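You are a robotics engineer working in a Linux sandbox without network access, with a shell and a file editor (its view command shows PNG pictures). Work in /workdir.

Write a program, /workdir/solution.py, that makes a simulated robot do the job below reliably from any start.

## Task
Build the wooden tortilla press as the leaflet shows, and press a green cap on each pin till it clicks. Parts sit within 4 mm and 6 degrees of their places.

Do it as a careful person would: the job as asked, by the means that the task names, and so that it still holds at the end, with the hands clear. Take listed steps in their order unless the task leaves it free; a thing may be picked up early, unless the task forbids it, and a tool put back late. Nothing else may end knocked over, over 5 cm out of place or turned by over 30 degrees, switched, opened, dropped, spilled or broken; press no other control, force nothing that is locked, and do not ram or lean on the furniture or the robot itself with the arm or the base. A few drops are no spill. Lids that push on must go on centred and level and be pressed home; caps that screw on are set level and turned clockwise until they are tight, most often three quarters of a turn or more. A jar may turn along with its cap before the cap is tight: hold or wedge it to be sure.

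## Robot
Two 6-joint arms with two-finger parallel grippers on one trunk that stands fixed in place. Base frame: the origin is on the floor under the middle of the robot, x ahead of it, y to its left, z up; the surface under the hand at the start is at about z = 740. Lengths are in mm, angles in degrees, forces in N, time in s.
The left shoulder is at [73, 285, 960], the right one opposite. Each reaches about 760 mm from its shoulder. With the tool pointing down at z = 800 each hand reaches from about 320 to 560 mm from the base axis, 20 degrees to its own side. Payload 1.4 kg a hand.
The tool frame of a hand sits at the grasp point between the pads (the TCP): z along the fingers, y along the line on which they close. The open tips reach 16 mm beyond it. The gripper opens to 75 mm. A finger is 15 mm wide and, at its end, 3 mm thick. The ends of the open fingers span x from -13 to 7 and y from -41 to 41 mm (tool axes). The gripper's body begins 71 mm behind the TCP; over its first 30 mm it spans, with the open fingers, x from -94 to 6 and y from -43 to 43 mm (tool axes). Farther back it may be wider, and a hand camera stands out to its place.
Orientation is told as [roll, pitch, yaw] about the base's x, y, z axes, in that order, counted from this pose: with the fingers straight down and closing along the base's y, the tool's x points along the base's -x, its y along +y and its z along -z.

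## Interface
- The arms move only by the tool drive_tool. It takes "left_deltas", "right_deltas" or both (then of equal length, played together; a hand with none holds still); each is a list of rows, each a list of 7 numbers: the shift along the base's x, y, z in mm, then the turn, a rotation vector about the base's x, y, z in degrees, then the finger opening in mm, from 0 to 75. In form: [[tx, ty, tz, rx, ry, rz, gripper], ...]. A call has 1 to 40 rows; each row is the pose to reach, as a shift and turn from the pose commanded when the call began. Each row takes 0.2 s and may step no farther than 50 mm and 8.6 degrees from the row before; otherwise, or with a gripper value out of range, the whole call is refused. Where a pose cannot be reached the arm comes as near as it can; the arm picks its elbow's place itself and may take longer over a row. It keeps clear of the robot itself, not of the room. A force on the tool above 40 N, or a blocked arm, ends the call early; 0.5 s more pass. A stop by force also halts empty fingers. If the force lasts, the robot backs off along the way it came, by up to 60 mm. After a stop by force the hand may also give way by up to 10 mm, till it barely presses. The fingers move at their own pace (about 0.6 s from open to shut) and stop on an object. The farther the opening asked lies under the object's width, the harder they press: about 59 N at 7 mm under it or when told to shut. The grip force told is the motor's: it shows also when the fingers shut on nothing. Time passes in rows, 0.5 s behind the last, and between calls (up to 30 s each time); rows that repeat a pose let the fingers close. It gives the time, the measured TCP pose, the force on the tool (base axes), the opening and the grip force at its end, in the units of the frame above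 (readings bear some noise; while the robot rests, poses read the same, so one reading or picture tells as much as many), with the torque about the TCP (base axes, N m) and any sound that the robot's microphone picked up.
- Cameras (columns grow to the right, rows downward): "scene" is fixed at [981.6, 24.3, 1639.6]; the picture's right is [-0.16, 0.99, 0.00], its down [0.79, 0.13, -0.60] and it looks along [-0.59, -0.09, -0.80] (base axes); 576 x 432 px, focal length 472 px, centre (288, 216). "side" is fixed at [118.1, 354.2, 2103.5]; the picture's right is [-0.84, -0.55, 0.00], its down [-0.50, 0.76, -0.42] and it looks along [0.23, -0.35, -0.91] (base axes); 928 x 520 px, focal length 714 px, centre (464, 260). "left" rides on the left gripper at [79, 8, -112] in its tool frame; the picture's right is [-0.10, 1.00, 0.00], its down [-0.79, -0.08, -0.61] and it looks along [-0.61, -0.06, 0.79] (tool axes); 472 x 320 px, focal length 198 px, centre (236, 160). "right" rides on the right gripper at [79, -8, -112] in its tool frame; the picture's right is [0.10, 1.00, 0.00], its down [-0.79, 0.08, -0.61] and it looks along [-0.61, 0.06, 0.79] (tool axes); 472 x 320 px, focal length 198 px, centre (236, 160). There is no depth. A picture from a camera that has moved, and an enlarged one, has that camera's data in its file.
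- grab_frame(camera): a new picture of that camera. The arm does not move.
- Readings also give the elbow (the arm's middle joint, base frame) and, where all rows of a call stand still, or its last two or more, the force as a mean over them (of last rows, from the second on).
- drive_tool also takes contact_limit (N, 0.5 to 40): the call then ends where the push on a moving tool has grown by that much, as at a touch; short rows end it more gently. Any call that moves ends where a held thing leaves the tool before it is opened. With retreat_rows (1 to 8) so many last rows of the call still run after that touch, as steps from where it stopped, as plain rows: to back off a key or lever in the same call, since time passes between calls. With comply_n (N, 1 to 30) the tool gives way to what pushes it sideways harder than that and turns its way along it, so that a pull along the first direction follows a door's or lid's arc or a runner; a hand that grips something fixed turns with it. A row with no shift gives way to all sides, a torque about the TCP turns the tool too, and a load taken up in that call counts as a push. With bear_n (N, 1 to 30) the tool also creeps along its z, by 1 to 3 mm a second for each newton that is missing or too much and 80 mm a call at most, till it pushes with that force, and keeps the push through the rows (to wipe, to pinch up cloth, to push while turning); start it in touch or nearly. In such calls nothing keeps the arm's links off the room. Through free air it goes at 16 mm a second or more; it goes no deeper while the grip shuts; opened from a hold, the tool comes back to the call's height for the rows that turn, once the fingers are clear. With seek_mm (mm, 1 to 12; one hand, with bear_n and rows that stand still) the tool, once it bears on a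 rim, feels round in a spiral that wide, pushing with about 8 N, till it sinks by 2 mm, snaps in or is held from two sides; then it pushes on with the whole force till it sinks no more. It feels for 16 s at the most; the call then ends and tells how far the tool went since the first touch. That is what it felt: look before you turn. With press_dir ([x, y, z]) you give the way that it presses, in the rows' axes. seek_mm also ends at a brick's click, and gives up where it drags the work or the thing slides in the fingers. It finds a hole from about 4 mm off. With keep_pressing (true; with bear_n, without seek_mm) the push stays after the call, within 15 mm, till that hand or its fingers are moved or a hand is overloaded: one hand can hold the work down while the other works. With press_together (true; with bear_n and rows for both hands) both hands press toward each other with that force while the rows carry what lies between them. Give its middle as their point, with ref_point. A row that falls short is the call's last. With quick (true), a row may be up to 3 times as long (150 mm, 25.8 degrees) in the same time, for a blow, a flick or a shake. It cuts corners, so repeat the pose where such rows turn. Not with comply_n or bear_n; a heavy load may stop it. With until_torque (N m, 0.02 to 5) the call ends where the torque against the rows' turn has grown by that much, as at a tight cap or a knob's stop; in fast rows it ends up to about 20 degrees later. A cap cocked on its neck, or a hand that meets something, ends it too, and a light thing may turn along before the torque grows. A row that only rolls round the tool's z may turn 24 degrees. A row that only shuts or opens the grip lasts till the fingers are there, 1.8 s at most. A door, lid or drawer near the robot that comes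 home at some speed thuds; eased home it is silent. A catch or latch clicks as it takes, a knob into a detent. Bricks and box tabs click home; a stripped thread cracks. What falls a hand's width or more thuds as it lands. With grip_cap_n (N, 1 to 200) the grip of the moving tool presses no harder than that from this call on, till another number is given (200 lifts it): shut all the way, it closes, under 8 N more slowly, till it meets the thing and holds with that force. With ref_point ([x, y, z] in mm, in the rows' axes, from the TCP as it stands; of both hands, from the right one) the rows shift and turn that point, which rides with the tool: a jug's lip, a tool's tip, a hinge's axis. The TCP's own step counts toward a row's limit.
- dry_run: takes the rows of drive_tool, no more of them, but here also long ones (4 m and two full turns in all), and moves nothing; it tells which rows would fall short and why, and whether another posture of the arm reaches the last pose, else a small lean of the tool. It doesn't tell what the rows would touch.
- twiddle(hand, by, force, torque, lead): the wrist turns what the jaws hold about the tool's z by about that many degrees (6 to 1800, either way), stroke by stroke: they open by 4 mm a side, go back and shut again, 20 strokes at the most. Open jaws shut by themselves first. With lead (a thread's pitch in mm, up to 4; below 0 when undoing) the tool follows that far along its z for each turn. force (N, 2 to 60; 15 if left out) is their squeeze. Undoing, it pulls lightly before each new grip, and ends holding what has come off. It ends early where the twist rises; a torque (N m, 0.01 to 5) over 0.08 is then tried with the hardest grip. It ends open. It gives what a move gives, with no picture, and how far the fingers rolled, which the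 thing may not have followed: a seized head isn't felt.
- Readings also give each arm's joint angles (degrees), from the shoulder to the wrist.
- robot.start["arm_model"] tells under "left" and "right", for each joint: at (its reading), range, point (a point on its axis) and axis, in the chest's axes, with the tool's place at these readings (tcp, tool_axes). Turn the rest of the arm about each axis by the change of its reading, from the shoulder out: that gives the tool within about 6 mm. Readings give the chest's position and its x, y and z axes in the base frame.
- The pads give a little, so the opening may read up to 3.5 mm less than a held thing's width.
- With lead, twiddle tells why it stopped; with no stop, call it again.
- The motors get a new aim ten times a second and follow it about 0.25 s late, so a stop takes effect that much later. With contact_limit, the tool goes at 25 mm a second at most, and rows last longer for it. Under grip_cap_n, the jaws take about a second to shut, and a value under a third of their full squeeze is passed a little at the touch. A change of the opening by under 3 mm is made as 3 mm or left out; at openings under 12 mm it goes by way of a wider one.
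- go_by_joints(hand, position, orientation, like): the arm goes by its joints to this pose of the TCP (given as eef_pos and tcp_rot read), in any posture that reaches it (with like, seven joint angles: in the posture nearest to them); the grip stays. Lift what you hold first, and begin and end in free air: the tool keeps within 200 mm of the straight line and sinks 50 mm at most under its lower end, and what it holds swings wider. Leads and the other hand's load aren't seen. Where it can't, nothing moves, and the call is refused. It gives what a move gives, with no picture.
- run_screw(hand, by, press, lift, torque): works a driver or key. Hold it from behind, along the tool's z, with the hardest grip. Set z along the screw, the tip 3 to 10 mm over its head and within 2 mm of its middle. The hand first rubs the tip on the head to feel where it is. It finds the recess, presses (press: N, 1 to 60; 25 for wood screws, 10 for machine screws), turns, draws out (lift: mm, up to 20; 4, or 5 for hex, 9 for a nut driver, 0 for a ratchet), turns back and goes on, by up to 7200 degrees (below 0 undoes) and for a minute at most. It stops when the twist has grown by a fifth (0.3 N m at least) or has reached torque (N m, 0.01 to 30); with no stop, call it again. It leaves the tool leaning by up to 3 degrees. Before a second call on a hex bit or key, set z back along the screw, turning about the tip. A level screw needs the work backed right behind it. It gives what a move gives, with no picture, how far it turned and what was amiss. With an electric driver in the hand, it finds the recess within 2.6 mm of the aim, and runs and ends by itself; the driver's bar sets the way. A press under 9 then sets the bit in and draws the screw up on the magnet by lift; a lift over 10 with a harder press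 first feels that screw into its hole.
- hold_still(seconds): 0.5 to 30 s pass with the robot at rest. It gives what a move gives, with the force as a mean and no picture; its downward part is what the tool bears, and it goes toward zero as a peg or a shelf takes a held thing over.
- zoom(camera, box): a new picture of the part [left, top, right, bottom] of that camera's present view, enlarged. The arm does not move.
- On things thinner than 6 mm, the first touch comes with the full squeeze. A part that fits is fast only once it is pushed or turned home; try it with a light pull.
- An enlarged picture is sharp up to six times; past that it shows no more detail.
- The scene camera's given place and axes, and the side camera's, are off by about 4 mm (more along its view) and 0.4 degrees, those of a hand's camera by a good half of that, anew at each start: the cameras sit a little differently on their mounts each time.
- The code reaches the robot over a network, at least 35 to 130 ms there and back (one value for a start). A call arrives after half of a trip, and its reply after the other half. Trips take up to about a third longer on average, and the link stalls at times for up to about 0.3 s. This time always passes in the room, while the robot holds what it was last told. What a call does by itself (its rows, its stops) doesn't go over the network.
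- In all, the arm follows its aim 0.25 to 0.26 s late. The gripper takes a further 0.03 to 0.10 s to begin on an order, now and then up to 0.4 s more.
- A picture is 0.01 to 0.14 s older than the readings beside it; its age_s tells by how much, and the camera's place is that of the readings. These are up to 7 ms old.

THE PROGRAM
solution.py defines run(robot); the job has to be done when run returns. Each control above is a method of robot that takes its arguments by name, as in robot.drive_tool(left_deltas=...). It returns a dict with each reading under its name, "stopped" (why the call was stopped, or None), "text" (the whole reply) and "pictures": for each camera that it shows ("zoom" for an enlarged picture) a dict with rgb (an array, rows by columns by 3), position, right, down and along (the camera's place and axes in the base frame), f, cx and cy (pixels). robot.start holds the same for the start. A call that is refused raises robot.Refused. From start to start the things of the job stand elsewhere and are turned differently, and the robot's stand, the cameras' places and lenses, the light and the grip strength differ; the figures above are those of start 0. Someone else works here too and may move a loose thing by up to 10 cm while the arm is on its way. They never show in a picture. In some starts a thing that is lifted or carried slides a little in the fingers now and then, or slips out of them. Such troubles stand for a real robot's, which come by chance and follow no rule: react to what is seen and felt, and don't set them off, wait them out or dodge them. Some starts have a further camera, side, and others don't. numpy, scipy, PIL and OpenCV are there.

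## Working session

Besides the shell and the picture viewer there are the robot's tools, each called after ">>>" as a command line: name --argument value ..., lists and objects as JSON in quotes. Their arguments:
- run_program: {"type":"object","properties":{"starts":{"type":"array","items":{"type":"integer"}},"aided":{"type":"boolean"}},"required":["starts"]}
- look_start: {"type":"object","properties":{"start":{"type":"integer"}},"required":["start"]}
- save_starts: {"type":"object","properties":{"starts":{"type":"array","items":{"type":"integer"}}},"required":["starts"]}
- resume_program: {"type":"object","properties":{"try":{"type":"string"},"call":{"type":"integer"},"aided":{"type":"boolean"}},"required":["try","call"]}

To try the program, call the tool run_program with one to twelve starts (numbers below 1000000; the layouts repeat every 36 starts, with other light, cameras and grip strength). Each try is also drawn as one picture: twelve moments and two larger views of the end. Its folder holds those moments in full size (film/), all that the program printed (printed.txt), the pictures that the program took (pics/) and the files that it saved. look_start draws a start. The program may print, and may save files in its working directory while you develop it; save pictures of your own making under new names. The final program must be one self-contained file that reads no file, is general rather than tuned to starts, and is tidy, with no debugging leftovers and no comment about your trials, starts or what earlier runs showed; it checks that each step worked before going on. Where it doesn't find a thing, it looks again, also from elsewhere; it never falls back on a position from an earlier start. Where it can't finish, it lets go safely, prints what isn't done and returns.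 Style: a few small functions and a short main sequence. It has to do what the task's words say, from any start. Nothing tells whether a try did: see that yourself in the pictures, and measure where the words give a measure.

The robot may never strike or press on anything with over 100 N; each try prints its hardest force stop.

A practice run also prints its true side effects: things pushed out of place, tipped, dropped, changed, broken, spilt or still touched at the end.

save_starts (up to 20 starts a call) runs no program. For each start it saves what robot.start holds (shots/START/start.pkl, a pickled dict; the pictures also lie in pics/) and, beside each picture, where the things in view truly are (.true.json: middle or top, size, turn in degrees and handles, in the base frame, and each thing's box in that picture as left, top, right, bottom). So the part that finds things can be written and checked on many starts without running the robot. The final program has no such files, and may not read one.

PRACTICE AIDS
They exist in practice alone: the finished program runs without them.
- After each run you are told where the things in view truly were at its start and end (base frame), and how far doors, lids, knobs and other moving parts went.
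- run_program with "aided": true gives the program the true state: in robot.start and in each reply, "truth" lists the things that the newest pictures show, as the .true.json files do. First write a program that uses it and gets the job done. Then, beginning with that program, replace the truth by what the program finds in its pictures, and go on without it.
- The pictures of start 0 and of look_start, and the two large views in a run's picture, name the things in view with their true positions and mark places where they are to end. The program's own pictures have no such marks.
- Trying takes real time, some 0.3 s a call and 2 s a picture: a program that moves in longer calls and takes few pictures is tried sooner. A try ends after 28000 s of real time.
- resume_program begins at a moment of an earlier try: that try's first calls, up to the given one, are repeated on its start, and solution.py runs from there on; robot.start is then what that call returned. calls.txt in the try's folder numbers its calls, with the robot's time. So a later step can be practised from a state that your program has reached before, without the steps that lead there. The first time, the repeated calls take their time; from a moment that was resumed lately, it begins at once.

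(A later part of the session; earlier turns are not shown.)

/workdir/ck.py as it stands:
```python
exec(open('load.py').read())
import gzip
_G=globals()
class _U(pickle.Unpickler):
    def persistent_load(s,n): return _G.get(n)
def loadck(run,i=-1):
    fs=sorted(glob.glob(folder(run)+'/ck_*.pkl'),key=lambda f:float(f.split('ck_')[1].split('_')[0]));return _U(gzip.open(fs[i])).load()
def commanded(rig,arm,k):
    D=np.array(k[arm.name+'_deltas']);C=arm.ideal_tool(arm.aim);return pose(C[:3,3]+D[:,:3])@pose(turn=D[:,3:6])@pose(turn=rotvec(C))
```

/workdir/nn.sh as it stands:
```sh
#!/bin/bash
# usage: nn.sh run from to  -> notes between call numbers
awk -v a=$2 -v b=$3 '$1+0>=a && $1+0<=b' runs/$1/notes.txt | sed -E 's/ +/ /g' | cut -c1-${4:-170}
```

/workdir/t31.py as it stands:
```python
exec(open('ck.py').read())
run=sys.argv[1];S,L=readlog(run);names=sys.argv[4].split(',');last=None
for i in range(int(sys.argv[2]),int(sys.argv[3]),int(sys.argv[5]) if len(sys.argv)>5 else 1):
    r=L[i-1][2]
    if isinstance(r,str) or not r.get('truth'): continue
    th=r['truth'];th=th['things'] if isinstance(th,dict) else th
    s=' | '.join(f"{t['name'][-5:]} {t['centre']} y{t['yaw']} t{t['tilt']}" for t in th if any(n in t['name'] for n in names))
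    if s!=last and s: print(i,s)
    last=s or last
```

```bash
cd /workdir && ./nn.sh 047_start79 0 200 200; python3 t31.py 047_start79 150 200 'short' 1 | head -70
```

```text
3 JOB tall post (21.8, -112, 54.1) 0
35 leaflet [0. 0.9 0.5 0.2 0.3 0.3 0.3 0.4 0.3 0.2 0.3 0.4 0.5 0.9 0.5 0.5 0.2 0.5 0.3 0.4 0.3 0.4 0.3 0.4 0.4 0.5 0.5 0.9 0.9 0.7 0.7] 0
35 lid [0. 1. 0.4 0. 0.2 0.4 0.1 0. 0. 0.1 0.3 0. 0. 0.5 0. 0.2 0. 0.3 0. 0.1 0. 0. 0. 0.4 0.4 0.5 0.2 1. 0.5 0. 0. ] 0.48
35 lever [0. 0.8 0.7 0.6 0.7 0.6 0.6 0. 0. 0.5 0.9 0. 0.5 0.8 0.8 0.8 0.8 0. 0. 0.7 0.7 0. 0.4 0. 0.7 0. 0.7 0.8 0.8 0.8 0.8] 0.82
35 pin [0. 0.7 0.3 0.4 0.6 0. 0.5 0.7 0.5 0.3 0.3 0.3 0.3 0.3 0.4 0.4 0.3 0.4 0.6 0.3 0.3 0.3 0.6 0.3 0.3 0.3 0.3 0.4 0.4 0.3 0.3 0.2 0.2 0.2 0.2 0.2 0.3 0.4 0.2 0.2 0.2 0.3 0.7 0.2 0.7 0.2 0.7 0.3 0.
35 pin [0. 0.7 0.3 0.4 0.3 0.6 0. 0.3 0. 0.6 0.3 0.3 0.4 0.4 0.3 0.3 0.3 0.2 0.4 0.2 0.2 0. 0.2 0. 0. 0.3 0.2 0.2 0.4 0. 0.2 0.2 0. 0.2 0.2 0.2 0.2 0. 0.2 0.3 0.2 0.2 0.7 0.2 0.7 0.2 0.7 0.1 0.4 0.1 0
 0.4 0.3 0.4 0.4 0.7 0. 0.3 0.3 0.3 0. 0.3 0. 0.4 0.3 0.3 0.4 0.7 0.3 0.3 0.3 0.4 0.7 0.6 0.4 0.4 0.4 0.3 0.4 0.3 0. 0.3 0.3 0.3 0.3 0. 0.3 0.3 0. 0.7 0. 0.7 0. 0.7 0. 0.7 0. 0.7 0.7 0.7 0.6 0.2 0.7 0
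35 cap [0. 0.7 0.8 0.3 0.3 0.6 0.5 0.6 0.6 0.6 0.5 0.3 0.6 0.6 0.7 0.7 0.7 0.5 0.2 0.5 0.4 0.3 0.2 0.3 0.2 0.3 0.2 0.3 0.2 0.3 0.1 0.5 0.2 0.6 0.4 0.1 0.2 0.1 0.2 0.3 0.5 0.7 0.7 0.7 0.7 0.7 0.8 0.8 0
35 cap [0. 0.7 0.3 0.3 0.6 0.5 0.3 0.6 0.7 0.5 0.2 0.4 0.3 0.3 0.3 0.2 0.3 0.2 0.3 0.1 0.2 0.4 0.1 0.1 0.2 0.3 0.2 0.3 0.1 0.2 0.2 0.5 0.3 0.2 0.3 0.5 0.1 0.3 0.3 0.2 0.3 0.7 0.7 0.7 0.7 0.6 0.5 0.3 0
35 tall post [0. 0.9 0.9 0.3 0.9 0.2 0.4 0.9 0.5 0.3 0.5 0.3 0.3 0.3 0. 0.4 0.3 0.4 0.6 0.5 0.3 0.4 0.3 0.5 0.3 0.3 0.5 0.3 0.4 0.3 0.5 0.4 0.3 0.3 0.2 0.6 0.4 0.3 0.4 0.3 0.3 0.9 0.5 0.9 0.5 0.9 0.4 
35 tall post [0. 0.9 0.3 0.9 0.2 0.4 0.3 0.5 0.3 0.3 0.3 0. 0.4 0.3 0.4 0.6 0.3 0.4 0.3 0.3 0.3 0.3 0.4 0.3 0.4 0.3 0.3 0.2 0.4 0.3 0.2 0.3 0.4 0.3 0.3 0.3 0.3 0.2 0.2 0.3 0.3 0.9 0.4 0.9 0.4 0.6 0.4 
35 short post [0. 0.9 0.8 0.5 0.9 0.1 0.4 0.5 0. 0. 0.2 0. 0.2 0. 0.2 0.3 0. 0.5 0.3 0.1 0.4 0.5 0.3 0.3 0.4 0.3 0. 0.1 0.2 0.2 0. 0.3 0.3 0.2 0. 0.4 0.1 0.3 0.2 0.3 0.5 0.9 0.3 0.9 0.4 0.9 0.4 0.6 0.
35 short post [0. 0.8 0.9 0.1 0.4 0. 0.2 0. 0.2 0. 0.2 0.3 0.5 0.3 0.1 0.3 0.3 0.4 0.3 0. 0.1 0.2 0.2 0. 0.3 0.2 0. 0.4 0.1 0.3 0.2 0.3 0.1 0.3 0.2 0. 0.3 0.3 0.2 0.1 0.4 0.9 0.4 0.9 0.4 0.3 0. 0.8 0.
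39 lever [0. 1. 1. 0. 0. 1. 0. 0.3 0. 0. 0. 0. 0.9 0.9 0.9 0.9 0.9 0.9 0.2 0.2 0.9 0.9 0.5 0.6 0. 0. 1. 0.9 1. 0.9] 0.87
43 pin [0. 0.7 0.7 0.4 0. 0.3 0.2 0.3 0.3 0.2 0.2 0.2 0. 0.2 0.1 0. 0.2 0.1 0.1 0.1 0.1 0.1 0.1 0.1 0. 0.2 0.2 0.1 0.2 0.7 0.2 0.7 0.2 0. 0.2 0.5 0. 0.7 0.3 0.7 0.7 0.3 0.6 0.2 0.2 0.6 0.6 0.7 0.4 0. 
 0.3 0.2 0. 0. 0. 0. 0.4 0.3 0. 0.2 0. 0. 0. 0. 0. 0. 0.2 0.2 0.3 0.2 0. 0.3 0.2 0.2 0. 0.7 0. 0.7 0. 0.6 0. 0.6 0. 0.6 0. 0.7 0.7 0. 0.7 0. 0. 0.7] 0.0
47 cap [0. 0.6 0.6 0.4 0.5 0.5 0.3 0.3 0.5 0.4 0.5 0.5 0.4 0.7 0.5 0.4 0.3 0.5 0.3 0.5 0.1 0.3 0.3 0.1 0.2 0.2 0.3 0.1 0.3 0.2 0.3 0.4 0.5 0.2 0.1 0.4 0.3 0.2 0.5 0.4 0.4 0.1 0.6 0.7 0.7 0.6 0.7 0.6 0
51 cap [0. 0.6 0.6 0.5 0.3 0.3 0.5 0.3 0.6 0.4 0.4 0.4 0.3 0.4 0.2 0.3 0.3 0.3 0.5 0.3 0.4 0.5 0.4 0.2 0.1 0.3 0.3 0.4 0.4 0.2 0.1 0.3 0.2 0.2 0.1 0.1 0.4 0.4 0. 0.1 0.1 0.3 0.6 0.7 0.7 0.6 0.7 0.6 0.
 0. 0.7 0. 0.3 0.3 0.5 0. 0. 0.3 0.4 0.7 0.3 0.6 0.3 0.6 0.4 0.3 0. 0.4 0. 0.6 0.4 0.5 0.5 0. 0.4 0.6 0. 0.5 0.5 0.7 0.7 0.4 0.3 0.4 0.5 0. 0.4 0.6 0.7 0.6 0.7 0.6 0.7 0.6 0.7 0.6 0.7 0.7 0.7 0.7 0.7 
51 plan tall post 3.4 0 [(0, 1, 35), (1, 1, 35)] 2
51 plan tall post 3.37 0 [(0, 1, 48), (2, 1, 48)] 2
56 confirm tall post 0.85 404 [-0.6 0.3 -0.2 0.3 0.6 -0.4] [0.1 0.1 0.2 0.1 0.1 0.4]
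58 arrive [-0.2 -0.7 -0.1 0.1 0.3 0.3]
59 width 31.4
63 confirm tall post 0.82 362 [-1. -0.4 1.3 -0.7 -0.2 0.2] [0.2 0.1 0.1 0.1 0.1 0.4]
63 plan tall post 3.15 0 [(0, 1, 376), (2, 1, 376)] 2
67 confirm tall post 0.81 324 [ 0.8 0.8 1.2 0.7 -0.8 -3.6] [0.1 0.1 0.1 0.1 0.1 0.2]
71 confirm tall post 0.74 366 [-0. 0.1 -0.2 -0.2 0.2 -0.4] [0.1 0.1 0.1 0.1 0.1 0.2]
78 lined up [ 0.5 -0.1 28.6 -0. 0.1 0.5] [ 0. -0. 0.]
79 step [-0.5 -0.4 25.5 -0.1 0.1 0.5]
80 step [ 0.2 -1.1 24.9 -0. 0.1 0.6]
84 confirm tall post 0.68 334 [ 0.4 -0. 0.1 0.1 -1.1 0.6] [0.1 0.1 0.1 0.1 0.1 0.3]
84 again tall post 0.79 379 [ 0.1 0. -5.2 -0.2 -0.2 -0.5] [0.7 0.8 0.8 0.7 0.8 0.8 0.8 0.6 0.8 0.7 0.8 0.7]
91 lined up [-0.2 0.6 24.1 0.2 0. 0.2] [-0.3 -0.1 -0. ]
92 step [-0.2 0.1 22.4 -0.1 -0.1 -0.4]
96 confirm tall post 0.77 333 [ 0.1 0. -0.3 0.1 -0.1 0.3] [0.1 0.1 0.1 0.1 0.1 0.3]
103 lined up [ 1.2 -1.8 25.3 -0.4 -0.5 -1. ] [-0.2 0.5 0. ]
104 step [-1.1 -0.1 20.8 0.1 -0.3 -0.2]
105 step [-0.4 -0.7 20.7 -0.2 0.4 -0.1]
109 confirm tall post 0.77 344 [ 0.1 -0. 0.1 0.1 0.2 0.2] [0.1 0.1 0.1 0.1 0.1 0.3]
116 lined up [-0.4 -0.1 26. -0.5 0.3 -1. ] [0.4 1. 0. ]
117 step [ 0.1 -1.3 20. -0.1 0.2 -0.4]
118 step [-0.1 -1.2 19.5 -0.1 0.2 -0.4]
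122 confirm tall post 0.77 338 [ 0.1 0. 0.6 -0. -0.2 0.3] [0.1 0.1 0.1 0.1 0.1 0.3]
126 lined up [-0.1 -0.1 22.6 0.1 -0.2 0.9] [-0.4 -0.1 -0. ]
127 step [ 0.4 -0.8 20.3 -0.3 0.3 0.1]
128 step [ 0.7 -0.8 19. -0.3 0.3 -0.1]
132 confirm tall post 0.77 342 [ 0.2 -0.1 -0.3 -0. -0.2 0.6] [0.1 0.1 0.1 0.1 0.1 0.2]
139 lined up [-0.8 1. 24. -0.7 -0.2 -0.6] [ 1.2 -0.6 0. ]
140 step [ 0.1 0.3 19.3 -0.7 -0.4 -0.5]
141 step [ 0.8 -0.8 18.6 -0.3 -0.2 -0.3]
145 confirm tall post 0.79 331 [ 0.3 -0. -0. 0.1 -0.3 1. ] [0.1 0.1 0.1 0.1 0.1 0.2]
152 lined up [ 0.7 -0.9 23.4 -0.8 -0.2 -1.5] [-0.4 1.5 0. ]
153 step [ 1.8 -0.3 4.4 0.1 -0.9 -0.4]
154 step [ 1.5 -0.3 -0.4 -0. -0.3 -0.8]
154 sideways [ 1.5 -0.3 0.4]
160 confirm tall post 0.82 389 [-1.6 0.5 -0.3 0.4 0.3 -1.7] [0.1 0.1 0.1 0.1 0.2 0.3]
160 miss tall post [ 1. -0.3 0.1 -0.2 -0.2 -2.7]
161 CHECKPOINT tall post 223.1
161 JOB short post (21.8, 112, 41.5) 0
161 plan short post 5.17 0 [(0, 0, 70), (2, 0, 70)] 16
166 confirm short post 0.75 363 [-0.2 -0. 0.1 0.4 0.9 -1. ] [0.2 0.2 0.2 0.2 0.1 0.3]
167 TEXT ['heard: thud, thud']
168 TEXT ['heard: thud, thud']
168 arrive [-0.5 0. -0.4 0.1 0.1 0.4]
169 width 0.0
169 SETBACK the fingers missed the short post
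169 JOB short post (21.8, 112, 41.5) 1
177 short post [ 0. 0.1 0.1 0.3 0. 0.3 0. 0. 0.3 0.2 0. 0. 0.3 0.2 0. -0. 0.1 0. 0. 0. 0.2 0. 0.3 0. 0.4 0. 0.1 0. 0.2 0. 0.1 0. 0.2 0. 0.4 0. 0.1 0. 0.4 0.3 0.1 0.3 0.1 0.4 0.2 0. 0.1 0. 0.
 0.4 0.1 0. 0. 0.4 0. 0. 0. 0.3 0.3 0.2 0.2 0.3 0.5 0.5 0. 0.1 0.3 0. 0.4 0.3 0. 0. 0.2 0.2 0. 0.1 0.2 0. 0.4 0. 0. 0.4 0. 0.3 0. 0.4 -0. 0. 0. 0.3 0. 0.1 0. 0.2 0. 0. 0. 0.
 0. 0. 0. 0.5 0.3 0.5 0.4 0.3 0. 0. 0.3 0.3 0. 0.5 0.5 0.4 0.4 0.5 0.5 0.3 0.4] 0.37
181 short post [ 0. 0.1 0.1 0. 0. 0. 0.2 0. 0. 0. 0. 0.4 0.4 0.2 0.3 0.1 0. 0. 0. 0. 0.5 0.3 0. 0.1 0. 0.4 0.2 0. -0. 0. 0.4 0.1 0. 0.2 0.3 0. 0. 0.1 0. 0.1 -0. 0. 0. 0.5 0.3 0.3 0.2 0. 0.
 0. 0. 0. 0. 0. 0. 0. 0. 0. 0.5 0.3 0.3 0. 0.3 0. 0. 0. 0. 0.4 0. 0. 0.3 0.2 0. 0. 0. 0.2 0. 0.2 0. 0.3 0. 0.4 0.2 0. 0. 0. 0. 0. 0.3 0. 0. 0. 0.3 0.1 0. 0.1 0. 0.
 0. 0. 0.2 0.4 0.3 0. 0.3 0. 0.3 0.4 0.2 0. 0. 0.4 0. 0. 0. 0.4 0.4 0.3 0.3] 0.4
185 short post [ 0. 0.1 0.2 0. 0. 0. 0. 0.2 0. 0.1 0. 0. 0.3 0.1 0.1 -0. 0.4 0. -0. 0.2 0. 0. 0. 0. 0. 0. 0. -0. 0.4 0. 0.1 0. 0. 0.1 0.1 0.5 0. 0. 0. -0. -0. 0.1 0.3 0. 0. 0. 0. 0. 0.
 0. 0. 0.3 0.2 0. 0. 0. 0. 0. 0. 0.1 0. 0. 0. 0. 0.5 0. 0.6 0. 0. 0. 0. 0. 0. 0. 0. 0. 0. 0.2 0. 0. 0.2 0. 0. 0. 0.3 0. 0. 0. 0. 0.2 0. 0. 0. 0. 0. 0. 0.3 0.1
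 0.4 0. 0.1 0.6 0.2 0. 0. 0. 0. 0. 0. 0.3 0. 0.6 0.6 0.6 0.6 0.6 0.5 0.2 0.2] 0.21
188 short post [ 0. 0.4 0. 0. 0.3 0.4 0.2 0. 0.5 0. 0.1 0.2 0. 0.4 0.4 0.4 0.4 0.2 0.1 0. 0. 0.3 0.3 0.2 0.2 0.4 0.2 0.2 0.4 0. 0.1 0.2 0.2 0. 0.1 0.2 0.2 0.3 0.1 0.2 0.2 0. 0. 0. 0. 0. 0.3 0.2 0.4
 0.4 0.3 0. 0. 0. 0. 0. 0. 0. 0. 0. 0. 0. 0. 0. 0. 0. 0. 0. 0. 0. 0. 0. 0. 0. 0. 0. 0. 0. 0.4 0. 0. 0. 0. 0. 0. 0. 0.4 0.3 0.3 0. 0. -0.1 0. 0. 0. 0.2 0.3 0.
 0.4 0.4 0. 0. 0. 0.3 0. 0. 0. 0.3 0. 0. 0. 0. 0. 0. 0. 0. 0. 0. ] 0.0
191 short post [0. 0.1 0. 0. 0. 0. 0. 0.2 0. 0.4 0. 0. 0. 0. 0.1 0. 0. 0.1 0. 0.2 0.2 0. 0.2 0.1 0.3 0. 0.2 0.1 0. 0.1 0.1 0. 0.1 0. 0.1 0.1 0. 0.1 0.3 0.2 0.2 0.1 0. 0. 0.4 0.3 0. 0. 0. 0. 0.2 0. 0. 
 0. 0. 0. 0. 0. 0. 0. 0. 0. 0.1 0. 0. 0. 0. 0.1 0. 0. 0. 0. 0. 0. 0. 0. 0. 0. 0.4 0.2 0. 0. 0. 0.2 0. 0. 0.2 0. 0.3 0. 0.3 0.2 0.2 0. 0. 0. 0. 0. 0. 0.3 0. 0.2 0.2 0.4 0.4 0.4 0.3 0.2 0.2] 0.19
195 short post [ 0. 0. 0.1 0.1 0. 0.2 0. 0. 0.1 0. 0. 0.2 0. 0. 0.2 0.3 0.1 0. 0. 0.1 0.2 0.2 0.2 0. 0.2 0.1 0. 0.2 0. -0. 0. 0.3 0.4 -0. 0.2 0. 0. 0. 0. -0. 0. 0. 0.4 0. 0. 0.2 0. 0. 0.2
 0.1 0. 0. 0. 0. 0. 0. 0. 0. 0. 0. 0. 0. 0. 0. 0. 0. 0. 0.2 0. 0. 0.2 0. 0. 0. 0.1 0.3 0.1 0. 0. 0.1 0. 0. 0. 0. 0. 0. 0. 0. 0.2 0. 0. 0.1 0. 0. 0.1 0. 0. 0.
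 0. 0. 0. 0. 0. 0. 0. 0. 0. 0. 0.1 0.1 0. 0. 0. 0. 0. 0. 0. 0. ] 0.0
199 short post [ 0. 0.1 0. 0.2 0. 0. 0.1 0. 0.2 0. 0. 0.2 0. 0.2 0. 0. 0. 0. 0. 0. 0. 0.2 0. 0.2 0.3 0.2 0. 0.1 0.2 0. 0. -0. 0. 0.2 0.3 0. -0. 0. -0.1 0.1 0.2 0. 0.4 0. 0.3 0. 0.3 0. 0.2
 0.1 0. 0. 0. 0. 0. 0. 0. 0. 0. 0. 0. 0.4 0. 0. 0. 0. 0. 0. 0. 0.4 0. 0. 0.2 0. 0.1 0.2 0. 0. 0. 0. 0. 0. 0. 0. 0. 0. 0. 0. 0.2 0. 0.1 0. 0. 0.1 0.1 0. 0. 0.
 0.4 0. 0. 0. 0. 0. 0. 0. 0. 0. 0. 0. 0. 0. 0. 0. 0. 0. 0. 0. ] 0.0
199 SETBACK the short post is not to be found
199 JOB short post (21.8, 112, 41.5) 2
 0.7 0.3 0.2 0.7 0.6 0. 0.3 0. 0. 0.4 0.4 0. 0.2 0. 0.2 0. 0. 0. 0.2 0.3 0. 0.4 0. 0.3 0.3 0. 0.2 0. 0. 0.4 0. 0. 0.3 0. 0.4 0.2 0. 0. 0.7 0. 0.7 0. 0.7 0. 0.7 0. 0.7 0.2 0.7 0.7 0. 0.7 0. 0. 0.7] 0.0
 0.6 0.7 0.6 0.6 0.5 0.4 0.7 0. 0.2 0.6 0.5 0.6 0.5 0.7 0.4 0.4 0.5 0.6 0.7 0.4 0.5 0.4 0.3 0.5 0.4 0.5 0.3 0.5 0.2 0.6 0.5 0.5 0.6 0.3 0.6 0.4 0. 0.6 0.7 0.7 0.7 0.6 0.7 0.7 0.7 0.6 0.7 0.7 0.7 0.7 0
 0.6 0.6 0.5 0.4 0.7 0. 0.2 0.6 0.5 0.6 0.5 0.4 0.4 0.6 0.4 0.5 0.4 0.3 0.2 0.5 0.5 0.6 0.3 0.6 0.4 0. 0.3 0.5 0. 0.4 0.3 0.3 0. 0.2 0.3 0.3 0.3 0.7 0. 0.7 0.7 0.5 0.7 0.6 0.7 0.5 0.7 0.5 0.5 0.7 0.7 
 0. 0. 0. 0.1 0. 0.1 0. 0.2 0.3 0. 0. 0.1 0.5 0. 0.4 0.3 0.2 0.1 0.2 0. 0.3 0. 0. 0.3 0. 0. 0. 0. 0.4 0. 0. 0.1 0. 0. 0. 0.2 0.3 0.6 0.3 0.6 0.3 0.7 0.3 0.6 0.3 0.5 0.3 0.4 0.6 0.6 0.4 0.6 0.6 0.3 0.3
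 0.6 0.4 0.5 0.7 0.7 0.7 0.7 0.7 0.6 0.6 0.7 0.4 0.2 0.6 0.5 0. 0.6 0. 0.5 0.4 0.4 0.5 0.6 0.4 -0. 0.4 0.3 0.5 0.2 0.3 0.4 0. 0.4 0.2 0.3 0. 0. 0.4 -0. 0.3 0. 0.4 0. 0.4 0.3 0. 0. 0. 0.
 0. 0.1 0.6 0.7 0.6 0.7 0.6 0.7 0.6 0.7 0.6 0.7 0.7 0.7 0.6 0.5 0.7 0.6 0.6 0.7] 0.6
 0.1 0.1 0.2 0.2 0.3 0.1 0.2 0.2 0.1 0.2 0.1 0.1 0.2 0. 0.2 0.1 0. 0.2 0.1 0.1 0.2 0.2 0.2 0.1 0.2 0.1 0.1 0.2 0.2 0.1 0.1 0.2 0.2 0.2 0.1 0.3 0.2 0.2 0.3 0.2 0.2 0.1 0.2 0.3 0.3 0.2 0.3 0.2 0.3 0.3 0
 0.1 0.2 0.2 0.3 0.3 0.2 0.3 0.1 0.2 0. 0.2 0.1 0.4 0.3 0.1 0.2 0.3 0.2 0.1 0.3 0.5 0.3 0.2 0.1 0.2 0.2 0.3 0.2 0.3 0.1 0.3 0.3 0.4 0.2 0.2 0.2 0.2 0.2 0.4 0.3 0.3 0.2 0.3 0.2 0.4 0.2 0.2 0.2 0.2 0.2 
 0.2 0.2 0.4 0.2 0.3 0.2 0.2 0.2 0.2 0.1 0.2 0.3 0.1 0.3 0.3 0.1 0.4 0.3 0.1 0.2 0.1 0.2 0.2 0.2 0.4 0.3 0.2 0.1 0.2 0.1 0.2 0.1 0.3 0.2 0.2 0.3 0.2 0.2 0.2 0.2 0.3 0.1 0.3 0.2 0.3 0.2 0.2 0.2 0.4 0.3
 0.1 0.3 0.3 0.1 0.3 0.3 0.1 0.2 0.1 0.1 0.1 0.1 0.3 0.2 0.4 0.1 0.1 0.1 0.2 0.1 0.1 0.2 0.3 0.4 0.2 0.1 0.3 0.2 0.3 0.2 0.2 0.3 0.2 0.2 0.3 0.1 0.1 0.2 0.3 0.2 0.2 0.2 0.2 0.2 0.3 0.1 0.2 0.2 0.2 0.2
 0. 0.3 0.3 0.4 0.3 0. 0.3 0.3 0.3 0. 0. 0.2 0. 0.2 0.5 0.3 0. 0. 0. 0.3 0.2 0. 0. 0. 0. 0. 0. 0. 0. 0.3 0.1 0.1 0.2 0.2 0.3 0. 0.3 0. 0. 0. 0. 0. 0. 0. 0. 0. 0. 0. 0. 0. 0. 0. 0. 0. 0. ] 0.0
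 0. 0.4 0.5 0. 0.4 0.5 0. 0. 0. 0.4 0. 0. 0. 0. 0. 0.2 0. 0.5 0. 0. 0.5 0. 0.5 0. 0.2 0.5 0. 0.5 0. 0. 0.3 0. 0. 0. 0.4 0. 0. 0. 0.6 0. 0.6 0. 0.5 0. 0.5 0. 0.5 0. 0.6 0.5 0. 0.6 0. 0. 0.6] 0.0
 0. 0.3 0.2 0.2 0.2 0. 0. 0. 0.2 0.4 0.4 0. 0. 0. 0. 0.3 0. 0. 0. 0. 0. 0.1 0.2 0. 0. 0. 0. 0.4 0. 0. 0. 0. 0.4 0. -0.1 0. -0. 0.3 0.2 0. 0.1 0.2 0. 0. 0.2 0. 0. 0. 0.
 0. 0.2 0.3 0.4 0.2 0.1 0.2 0.4 0.5 0. 0. 0. 0.3 0.2 0. 0. 0.2 0.3 0.4 0.4] 0.43
 0. 0. 0. 0. 0.1 0. 0. 0.2 0. 0. 0. 0.2 0. 0. 0. 0.1 0. 0.4 0.1 0. 0. 0. 0. 0. 0. 0.1 0.2 0. 0. 0.4 0.4 0.3 0. 0. 0. 0.1 0.2 0.4 0. 0. 0.4 0.2 0. 0. 0. 0.1 0.3 0.1 0. 0. 0. 0. 0. 0. 0. 0. ] 0.0
 0.2 0. 0. 0. 0. 0. 0.1 0.1 0.2 0.1 0.2 0. 0. 0. 0.3 0. 0. 0.5 0. 0. 0.2 0. 0.2 0.3 0. 0.1 0. 0.2 0.2 0.2 0.1 0. 0.1 0.2 0.3 0.1 0. 0. 0.6 0. 0. 0. 0.4 0.1 0.4 0.1 0.3 0.1 0. 0.5 0.6 0.6 0.5 0.5 0. 0.
 0. 0. 0. 0. 0. 0. 0.2 0.3 0.4 0. 0. 0.2 0. 0. 0. 0. 0. 0. 0. 0. 0. 0.1 0. 0. 0. 0. 0.1 0. 0. 0. 0.1 0. 0. 0. 0. 0. 0. 0. 0. 0. 0. 0. 0. 0. 0. 0. 0.1 0. 0.
 0. 0. 0. 0. 0. 0. 0. ] 0.0
 0. 0. 0. 0. 0. 0.1 0.2 0.3 0. 0.1 0. 0. 0. 0. 0.2 0. 0. 0. 0. 0. 0. 0. 0. 0. 0. 0.1 0. 0. 0. 0. 0. 0. 0.1 0. 0. 0. 0. 0. 0. 0. 0. 0. 0. 0. 0.1 0. 0. 0. 0.
 0.1 0. 0. 0. 0. ] 0.0
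 0. 0. 0.5 0. 0.4 0. 0.3 0. 0. 0.3 0.1 0. 0. 0.3 0. 0.2 0. 0. 0.1 0. 0.1 0.4 0. 0. 0.1 0. 0. 0. 0. 0.1 0. -0. 0. 0. 0.1 0.1 0. 0. 0.5 0. 0. 0. 0.4 0. 0. 0.1 0. 0. 0.
 0.5 0.2 0.4 0. 0. 0.4] 0.0
 0. 0.5 0. 0.2 0.1 0.2 0. 0.2 0. 0. 0.1 0. 0.1 0.2 0.4 0. 0.1 0.2 0. 0. 0. 0. 0. 0. 0. 0.1 -0. 0. 0. 0. 0. 0. 0. 0. 0.1 0.1 0. 0. 0. 0. 0.3 0. 0. 0. 0. 0. 0. 0. 0.
 0.1 0. 0. 0. 0. ] 0.0
 0. 0.3 0.2 0.3 0.4 0.3 0.1 0.2 0.2 0.3 0.2 0.3 0.3 0.2 0.1 0.3 0. 0. 0.2 0. 0.1 0.1 0. 0. 0.3 0.1 0. 0.3 0. 0. 0.2 0.2 0. 0. 0. 0.2 0.4 0.5 0.3 0.5 0.3 0.5 0.3 0.5 0.3 0.5 0.3 0.5 0.5 0.5 0.6 0.5 0.5
 0. 0. 0. 0. 0.1 0.3 0. 0. 0.3 0. 0. 0. ] 0.04
 0. 0. 0.1 0. 0. 0.2 0.2 0. 0. 0.1 0. 0. ] 0.09
 0. 0. 0. 0. 0. 0. 0.1 0.4 0.3 0.1 0. 0. ] 0.05
 0. 0. 0.1 0. 0.3 0.1 0. 0. 0. 0.1 0. 0. ] 0.05
 0. 0. 0. 0. 0.1 0.4 0.3 0. 0.4 0. 0. 0. ] 0.04
 0.2 0.3 0. 0. 0. 0.4 0. 0.2 0.2 0. 0. 0. 0. 0.3 0.2 0. 0.2 0. 0.4 0.3 0.2 0.2 0.4 0.3 0. 0. 0.2 0.3 0. 0. 0.3 0.2 0.1 0. 0. 0.1 0.2 0. 0. 0. 0. 0.4 0.3 0. 0. 0. 0. 0. 0. 0. 0. 0. 0. 0. 0. ] 0.0
 0.3 0. 0. 0. 0.3 0.1 0. 0.3 0. 0. 0.3 0.4 0. 0.4 0. 0.3 0. 0.2 0.3 0.3 0.4 0.3 0. 0. 0. 0. 0.3 0. 0. 0.3 0. 0.3 0.3 0. 0.3 0. 0. 0. 0. 0.4 0.2 0.4 0.4 0. 0. 0. 0. 0.4 0. 0. 0. 0. 0. 0. 0. ] 0.0
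 0. 0.4 0.3 0. 0. 0.4 0. 0. 0.2 0. 0. 0. 0.3 0. 0.3 0.3 0.2 0. 0.4 0. 0. 0. 0. 0.3 0.3 0. 0.4 0. 0.3 0. 0.3 0. 0.3 0. 0. 0. 0.3 0. 0. 0.4 0.3 0.4 0.4 0. 0.2 0. 0. 0. 0. 0. 0. 0. 0. 0. 0. ] 0.0
 0.3 0.1 0. 0. 0. 0. 0. 0.4 0. 0.5 0.3 0. 0. 0. 0. 0. 0.3 0.5 0.3 0.3 0. 0. 0. 0. 0. 0.4 0.3 0. 0.3 0.2 0.3 0. 0. 0. 0. 0.3 0. 0. 0. 0. 0. 0. 0. 0.5 0. 0.5 0. 0.5 0.5 0.5 0.6 0.6 0.6 0.5 0.5] 0.55
 0.3 0.1 0. 0. 0. 0. 0.4 0. 0.3 0.5 0. 0. 0.5 0. 0. 0. 0. 0. 0. 0. 0. 0. 0. 0. 0.3 0. 0. 0. 0. 0. 0. 0. 0. 0.1 0.3 0.1 0. 0. 0. 0. 0. 0. 0. 0. 0. 0.3 0. 0. 0. 0. 0. 0. 0. 0. 0. ] 0.0
 0.3 0. 0. 0.1 0.4 0. 0. 0.3 0. 0. 0. 0. 0. 0. 0. 0. 0.4 0. 0. 0. 0. 0. 0. 0. 0. 0. 0.2 0. 0. 0. 0. 0. 0. 0.2 0.3 0.1 0. 0. 0. 0. 0. 0. 0. 0.3 0. 0.2 0.2 0. 0. 0. 0. 0. 0. 0. 0. ] 0.0
 0.4 0.4 0. 0. 0. 0. 0. 0. 0. 0.2 0.1 0.3 0. 0. 0. 0. 0. 0. 0. 0. 0. 0. 0. 0.1 0.1 0.3 0. 0.4 0. 0.1 0.4 0. 0.1 0.2 0. 0.2 0. 0.2 0. 0.2 0. 0.1 0. 0.1 0. 0. 0. 0.3 0.1 0. 0. 0.1 0.2 0.3 0. ] 0.27
 0.3 0. 0. 0. 0. 0. 0. 0.4 0. 0. 0. 0. 0. 0.1 0. 0.1 0. 0. 0. 0. 0. 0. 0.2 0.2 0. 0. 0.3 0.1 0. 0. 0.3 0. 0. 0. 0. 0.1 0. 0. 0. 0. 0. 0.2 0.2 0.2 0.1 0. 0. 0. 0. 0. 0. 0. 0. 0. 0. ] 0.0
 0. 0. 0.5 0.4 0. 0.4 0. 0.3 0.6 0. 0.4 0. 0.4 0.3 0.3 0.3 0.4 0.3 0. 0. 0.4 0.5 0. 0. 0.5 0.4 0. 0.3 0.5 0.4 0.5 0.5 0.3 0.5 0.4 0.5 0. 0. 0. 0.4 0. 0. 0. 0.5 0.4 0. 0. 0. 0. 0. 0. 0. 0. 0. 0. ] 0.0
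 0. 0. 0. 0. 0. 0. 0.1 0. 0. 0. 0.3 0.3 0. 0. 0. 0.3 0. 0. 0. 0. 0. 0.3 0.3 0. 0.2 0. 0.3 0.3 0.3 0. 0.3 0.3 0. 0.3 0.3 0.3 0.2 0.3 0.3 0. 0. 0.3 0.2 0. 0. 0.3 0. 0.2 0.3 0.2 0. 0.3 0.3 0.3 0.3] 0.3
 0.7 0. 0.6 0.6 0.5 0.6 0.7 0.7 0.6 0.6 0.6 0.6 0.6 0.6 0.4 0.3 0.6 0.4 0.6 0.4 0.6 0.6 0.4 0.6 0.7 0.3 0.5 0.6 0.4 0.3 0.4 0. 0.3 0.3 0.3 0.2 0.7 0.7 0.7 0.7 0.7 0.7 0.7 0.7 0.7 0.7 0.7 0.7 0.7 0.7 0
 0. 0. 0. 0. 0. 0.4 0. 0. 0. 0. 0. 0. 0.3 0. 0. 0.3 0.3 0. 0. 0.3 0.3 0. 0.3 0.3 0.3 0. 0.1 0.3 0.2 0. 0.4 0.2 0.2 0.2 0.2 0.2 0.2 0. 0. 0. 0.4 0.3 0.3 0.2 0.3 0.2 0.2 0. 0. 0. 0. 0. 0. 0. 0. ] 0.0
 0. 0. 0. 0. 0. 0. 0. 0.1 0. 0. 0. 0.3 0.3 0. 0.3 0. 0. 0.3 0.2 0. 0.3 0.2 0. 0.3 0.3 0.4 0.3 0. 0.4 0.1 0.2 0. 0.3 0. 0.4 0.1 0.2 0. 0.4 0. 0.4 0.1 0.3 0.1 0.3 0.2 0.4 0.4 0.4 0.4 0.2 0.4 0. 0. 0.4] 
 0. 0. 0. 0. 0. 0. 0. 0.4 0.3 0. 0. 0.3 0. 0. 0.3 0.3 0. 0.3 0. 0. 0.3 0.3 0. 0.3 0.4 0.2 0.3 0.3 0.2 0.4 0.2 0.2 0.2 0.3 0. 0.3 0.2 0. 0. 0. 0.4 0. 0.4 0. 0. 0. 0. 0. 0. 0. 0. 0. 0. 0. 0. ] 0.0
 0. 0. 0.6 0. 0. 0. 0.3 0. 0. 0.1 0.3 0. 0. 0. 0.3 0.3 0. 0.3 0.3 0.3 0. 0.3 0. 0. 0.2 0.3 0. 0. 0.4 0.4 0.2 0.2 0.2 0.2 0.2 0.3 0.2 0. 0. 0. 0.4 0. 0.4 0. 0. 0.3 0.3 0. 0. 0. 0. 0. 0. 0. 0. ] 0.0
 0.2 0.5 0.4 0.4 0.5 0. 0.4 0.4 0.4 0.5 0.5 -0. 0. 0. 0. 0. 0. 0. 0. 0. 0. 0.1 0. 0. 0. 0.2 0. 0. 0. 0. 0.3 0.5 0. 0. 0.3 0.2 0. 0.1 0. -0.1 0. 0. 0.2 0.1 0. 0. 0.2 0.4 0.3
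 0. 0. 0.5 0.1 0. 0. 0. 0. 0. 0. 0. 0.3 0.4 0.5 0.5 0.5 0.5 0.5 0.2 0.1] 0.5
 0. 0. 0. 0. 0.1 0. 0. 0. 0. 0. 0. 0. 0. 0. 0. 0. 0. 0. 0. 0. 0. 0. 0. 0. 0. 0. 0. 0.3 0. 0. 0.4 0.4 0.3 0. 0. 0. 0.4 0. 0.4 0.5 0.4 0.3 0.4 0.5 0.4 0.4 0.5 0.4 0.4 0. 0.5 0.4 0.5 0.5 0.3 0.3] 0.33
 0.4 0.5 0.3 0. 0. 0.4 0.4 0.5 0.5 0. 0. 0. 0. 0. 0. 0. 0. 0. 0. 0. 0. 0. 0. 0. 0. 0. 0. 0. 0.4 0.2 0. 0. 0. 0. 0. 0. 0. 0. 0. 0. 0. 0. 0. 0.2 0. 0. 0. -0. 0.2
 0.4 0. 0. 0.5 0. 0.5 0.5 0.5 0.2 0.5 0. 0.5 0.4 0.5 0.5 0. 0.5 0.5 0.5 0.5] 0.47
 0. 0. 0. 0. 0. 0. 0. 0. 0. 0. 0. 0. 0. 0. 0. 0. 0.2 0. 0.3 0. 0. 0. 0. 0. 0. 0. 0. 0. 0.1 0. 0. 0. 0. 0. 0. 0. 0. 0. 0. 0.5 0. 0.5 0. 0.4 0. 0.4 0. 0.4 0. 0. 0. 0. 0. 0. 0.5 0.5] 0.47
 0.4 0. 0. 0.2 0.3 0.2 0. 0.1 0.3 0. 0.4 0. 0. 0.1 0. 0. 0.4 0.4 0. 0.3 0.3 0.3 0.5 0. 0.3 0. 0. 0.2 0.5 0. 0.2 0. 0.4 0. 0.5 0.6 0. 0. 0. 0. 0. 0. 0. 0. 0. 0.5 0. 0. 0. 0. 0. 0. 0. 0. 0. ] 0.0
 0. 0. 0. 0.4 0. 0.5 0. 0. 0.4 0. 0.5 0. 0. 0.7 0.7 0. 0. 0.6 0.3 0.4 0.4 0. 0. 0.4 0.3 0.6 0. 0. 0. 0.3 0.3 0. 0. 0. 0. 0.3 0. 0. 0.7 0. 0.7 0. 0.7 0. 0.7 0.2 0.7 0.2 0.7 0. 0. 0.7 0. 0. 0.7] 0.0
 0. 0.4 0. 0.3 0.3 0.5 0.4 0. 0.4 0.3 0.3 0.3 0.3 0.2 0.5 0.2 0.3 0. 0.1 0.3 0.2 0.4 0.3 0. 0.4 0.2 0.2 0. 0.3 0. 0. 0.2 0.2 0.3 0.1 0.2 0. 0.2 0.5 0.6 0.5 0.5 0.4 0.2 0.5 0.4 0.5 0.4 0.4 0.6 0.5 0.4 
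 0. 0. 0. 0.4 0.3 0.2 0.3 0. 0.5 0.5 0. 0.3 0.4 0. 0.3 0. 0.2 0. 0. 0. 0.3 0. 0.4 0.3 0. 0.3 0. 0. 0. 0.4 0.2 0. 0.3 0. 0.2 0.3 0. 0.1 0. 0. 0. 0. 0. 0. 0. 0. 0. 0. 0. 0. 0. 0. 0. 0. 0. 0. 0. ] 0.0
 0.3 0.4 0. 0. 0. 0.5 0.4 0. 0. 0. 0. 0.3 0.3 0.5 0.1 0. 0.2 0. 0.2 0.3 0.1 0.3 0.4 0.1 0.2 0. 0.4 0.3 0.5 0.3 0. 0.4 0.3 0.1 0. 0.4 0.1 0. 0.4 0. 0. 0. 0. 0.5 0.3 0.3 0. 0. 0. 0. 0. 0. 0.5 0. 0. 0. 0
 0. 0. 0.3 0. 0. 0.1 0.5 0. 0.3 0. 0.4 0. 0.2 0. 0.2 0. 0.1 0. 0.3 0. 0. 0. 0.5 0. 0. 0. 0.4 0. 0.2 0. 0. 0.4 0. 0. 0. 0.2 0.5 0.3 0. 0. 0. 0. 0. 0. 0. 0. 0. 0. 0. 0. 0. 0. 0. 0. 0. 0. 0. ] 0.0
 0. 0.2 0.2 0. 0. 0. 0. 0. 0. 0. 0. 0. 0. 0. 0. 0. 0. 0.1 0. 0. 0. 0. 0. 0.2 0. 0.1 0.2 0. 0.3 0.3 0. 0.2 0. 0.3 0.2 0. 0.3 0.2 0. 0. 0.3 0. 0. 0. 0.1 0. 0. 0. 0.
 0. 0. 0. 0. 0. 0. 0. 0. 0. 0. 0.2 0.4 0. 0. 0. 0. 0. 0. 0. 0. ] 0.0
 0. 0. 0.1 0. 0. 0. 0. 0. 0. 0. 0.2 0. 0. 0. 0. 0. 0.2 0. 0.3 0. 0. 0. 0. 0. 0.2 0. 0. 0. 0. 0. 0. 0.1 0.2 0. 0.2 0.3 0. 0. 0. 0. 0. 0. 0.4 0.2 0.4 0.2 0. 0. 0. 0. 0. 0. 0. 0. 0. 0. ] 0.0
 0. 0. 0. 0. 0. 0. 0. 0. 0. 0. 0. 0. 0.4 0.1 0. 0.1 0. 0. 0. 0. 0. 0. 0. 0. 0.1 0.1 0. 0.2 0. 0. 0. 0. 0. 0.1 0. 0.2 0. 0.1 0. 0. 0. 0. 0.3 0. 0.3 0. 0. 0. 0. 0. 0. 0. 0. 0. 0. 0. ] 0.0
 0.1 0.3 0. 0. 0. 0. 0. 0. 0. 0. 0. 0. 0. 0. 0. 0. 0. 0. 0. 0. 0. 0. 0. 0. 0. 0. 0.3 0. 0. 0. 0. 0. 0.1 0. 0.3 0. 0.2 0. 0. 0. 0. 0. 0. 0. 0. 0. 0.1 0. 0.
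 0. 0. 0. 0. 0.1 0.1 0.1 0. 0.1 0.2 0.1 0. 0. 0. 0. 0. 0. 0. 0. 0. ] 0.0
 0.3 0.2 0.4 0. 0.4 0.1 0.4 0. 0.5 0.5 0.3 0.3 0. 0.2 0. 0. 0.3 0. 0.4 0.3 0.5 0.3 0.4 0. 0.3 0.3 0.2 0.3 0.2 0.2 0.4 0. 0. 0. 0.3 0.3 0.5 0.5 0.2 0.5 0.2 0.5 0.2 0.5 0.1 0.5 0.2 0.5 0.5 0.2 0.5 0.5 0
 0. 0.5 0. 0.5 0. 0.4 0.6 0. 0.6 0.7 0.3 0.3 0.5 0.5 0.7 0. 0. 0.7 0.7 0. 0. 0.3 0.3 0.3 0. 0. 0.5 0.3 0.3 0. 0. 0. 0.7 0.4 0. 0. 0. 0. 0.7 0. 0.7 0. 0.7 0. 0.7 0.3 0.7 0. 0.7 0.7 0. 0.7 0. 0. 0.7] 0.
 0.1 0. 0. 0. 0.1 0.4 0.2 0.1 0.5 0.1 0. 0. ] 0.12
150  post [659.0, -221.0, 747.0] y3.0 t90 |  post [323.0, -267.0, 789.0] y-121.0 t0
167  post [659.0, -221.0, 747.0] y3.0 t90 |  post [53.0, -449.0, 86.0] y88.0 t42
168  post [659.0, -221.0, 747.0] y3.0 t90 |  post [178.0, -1097.0, 7.0] y137.0 t90
```

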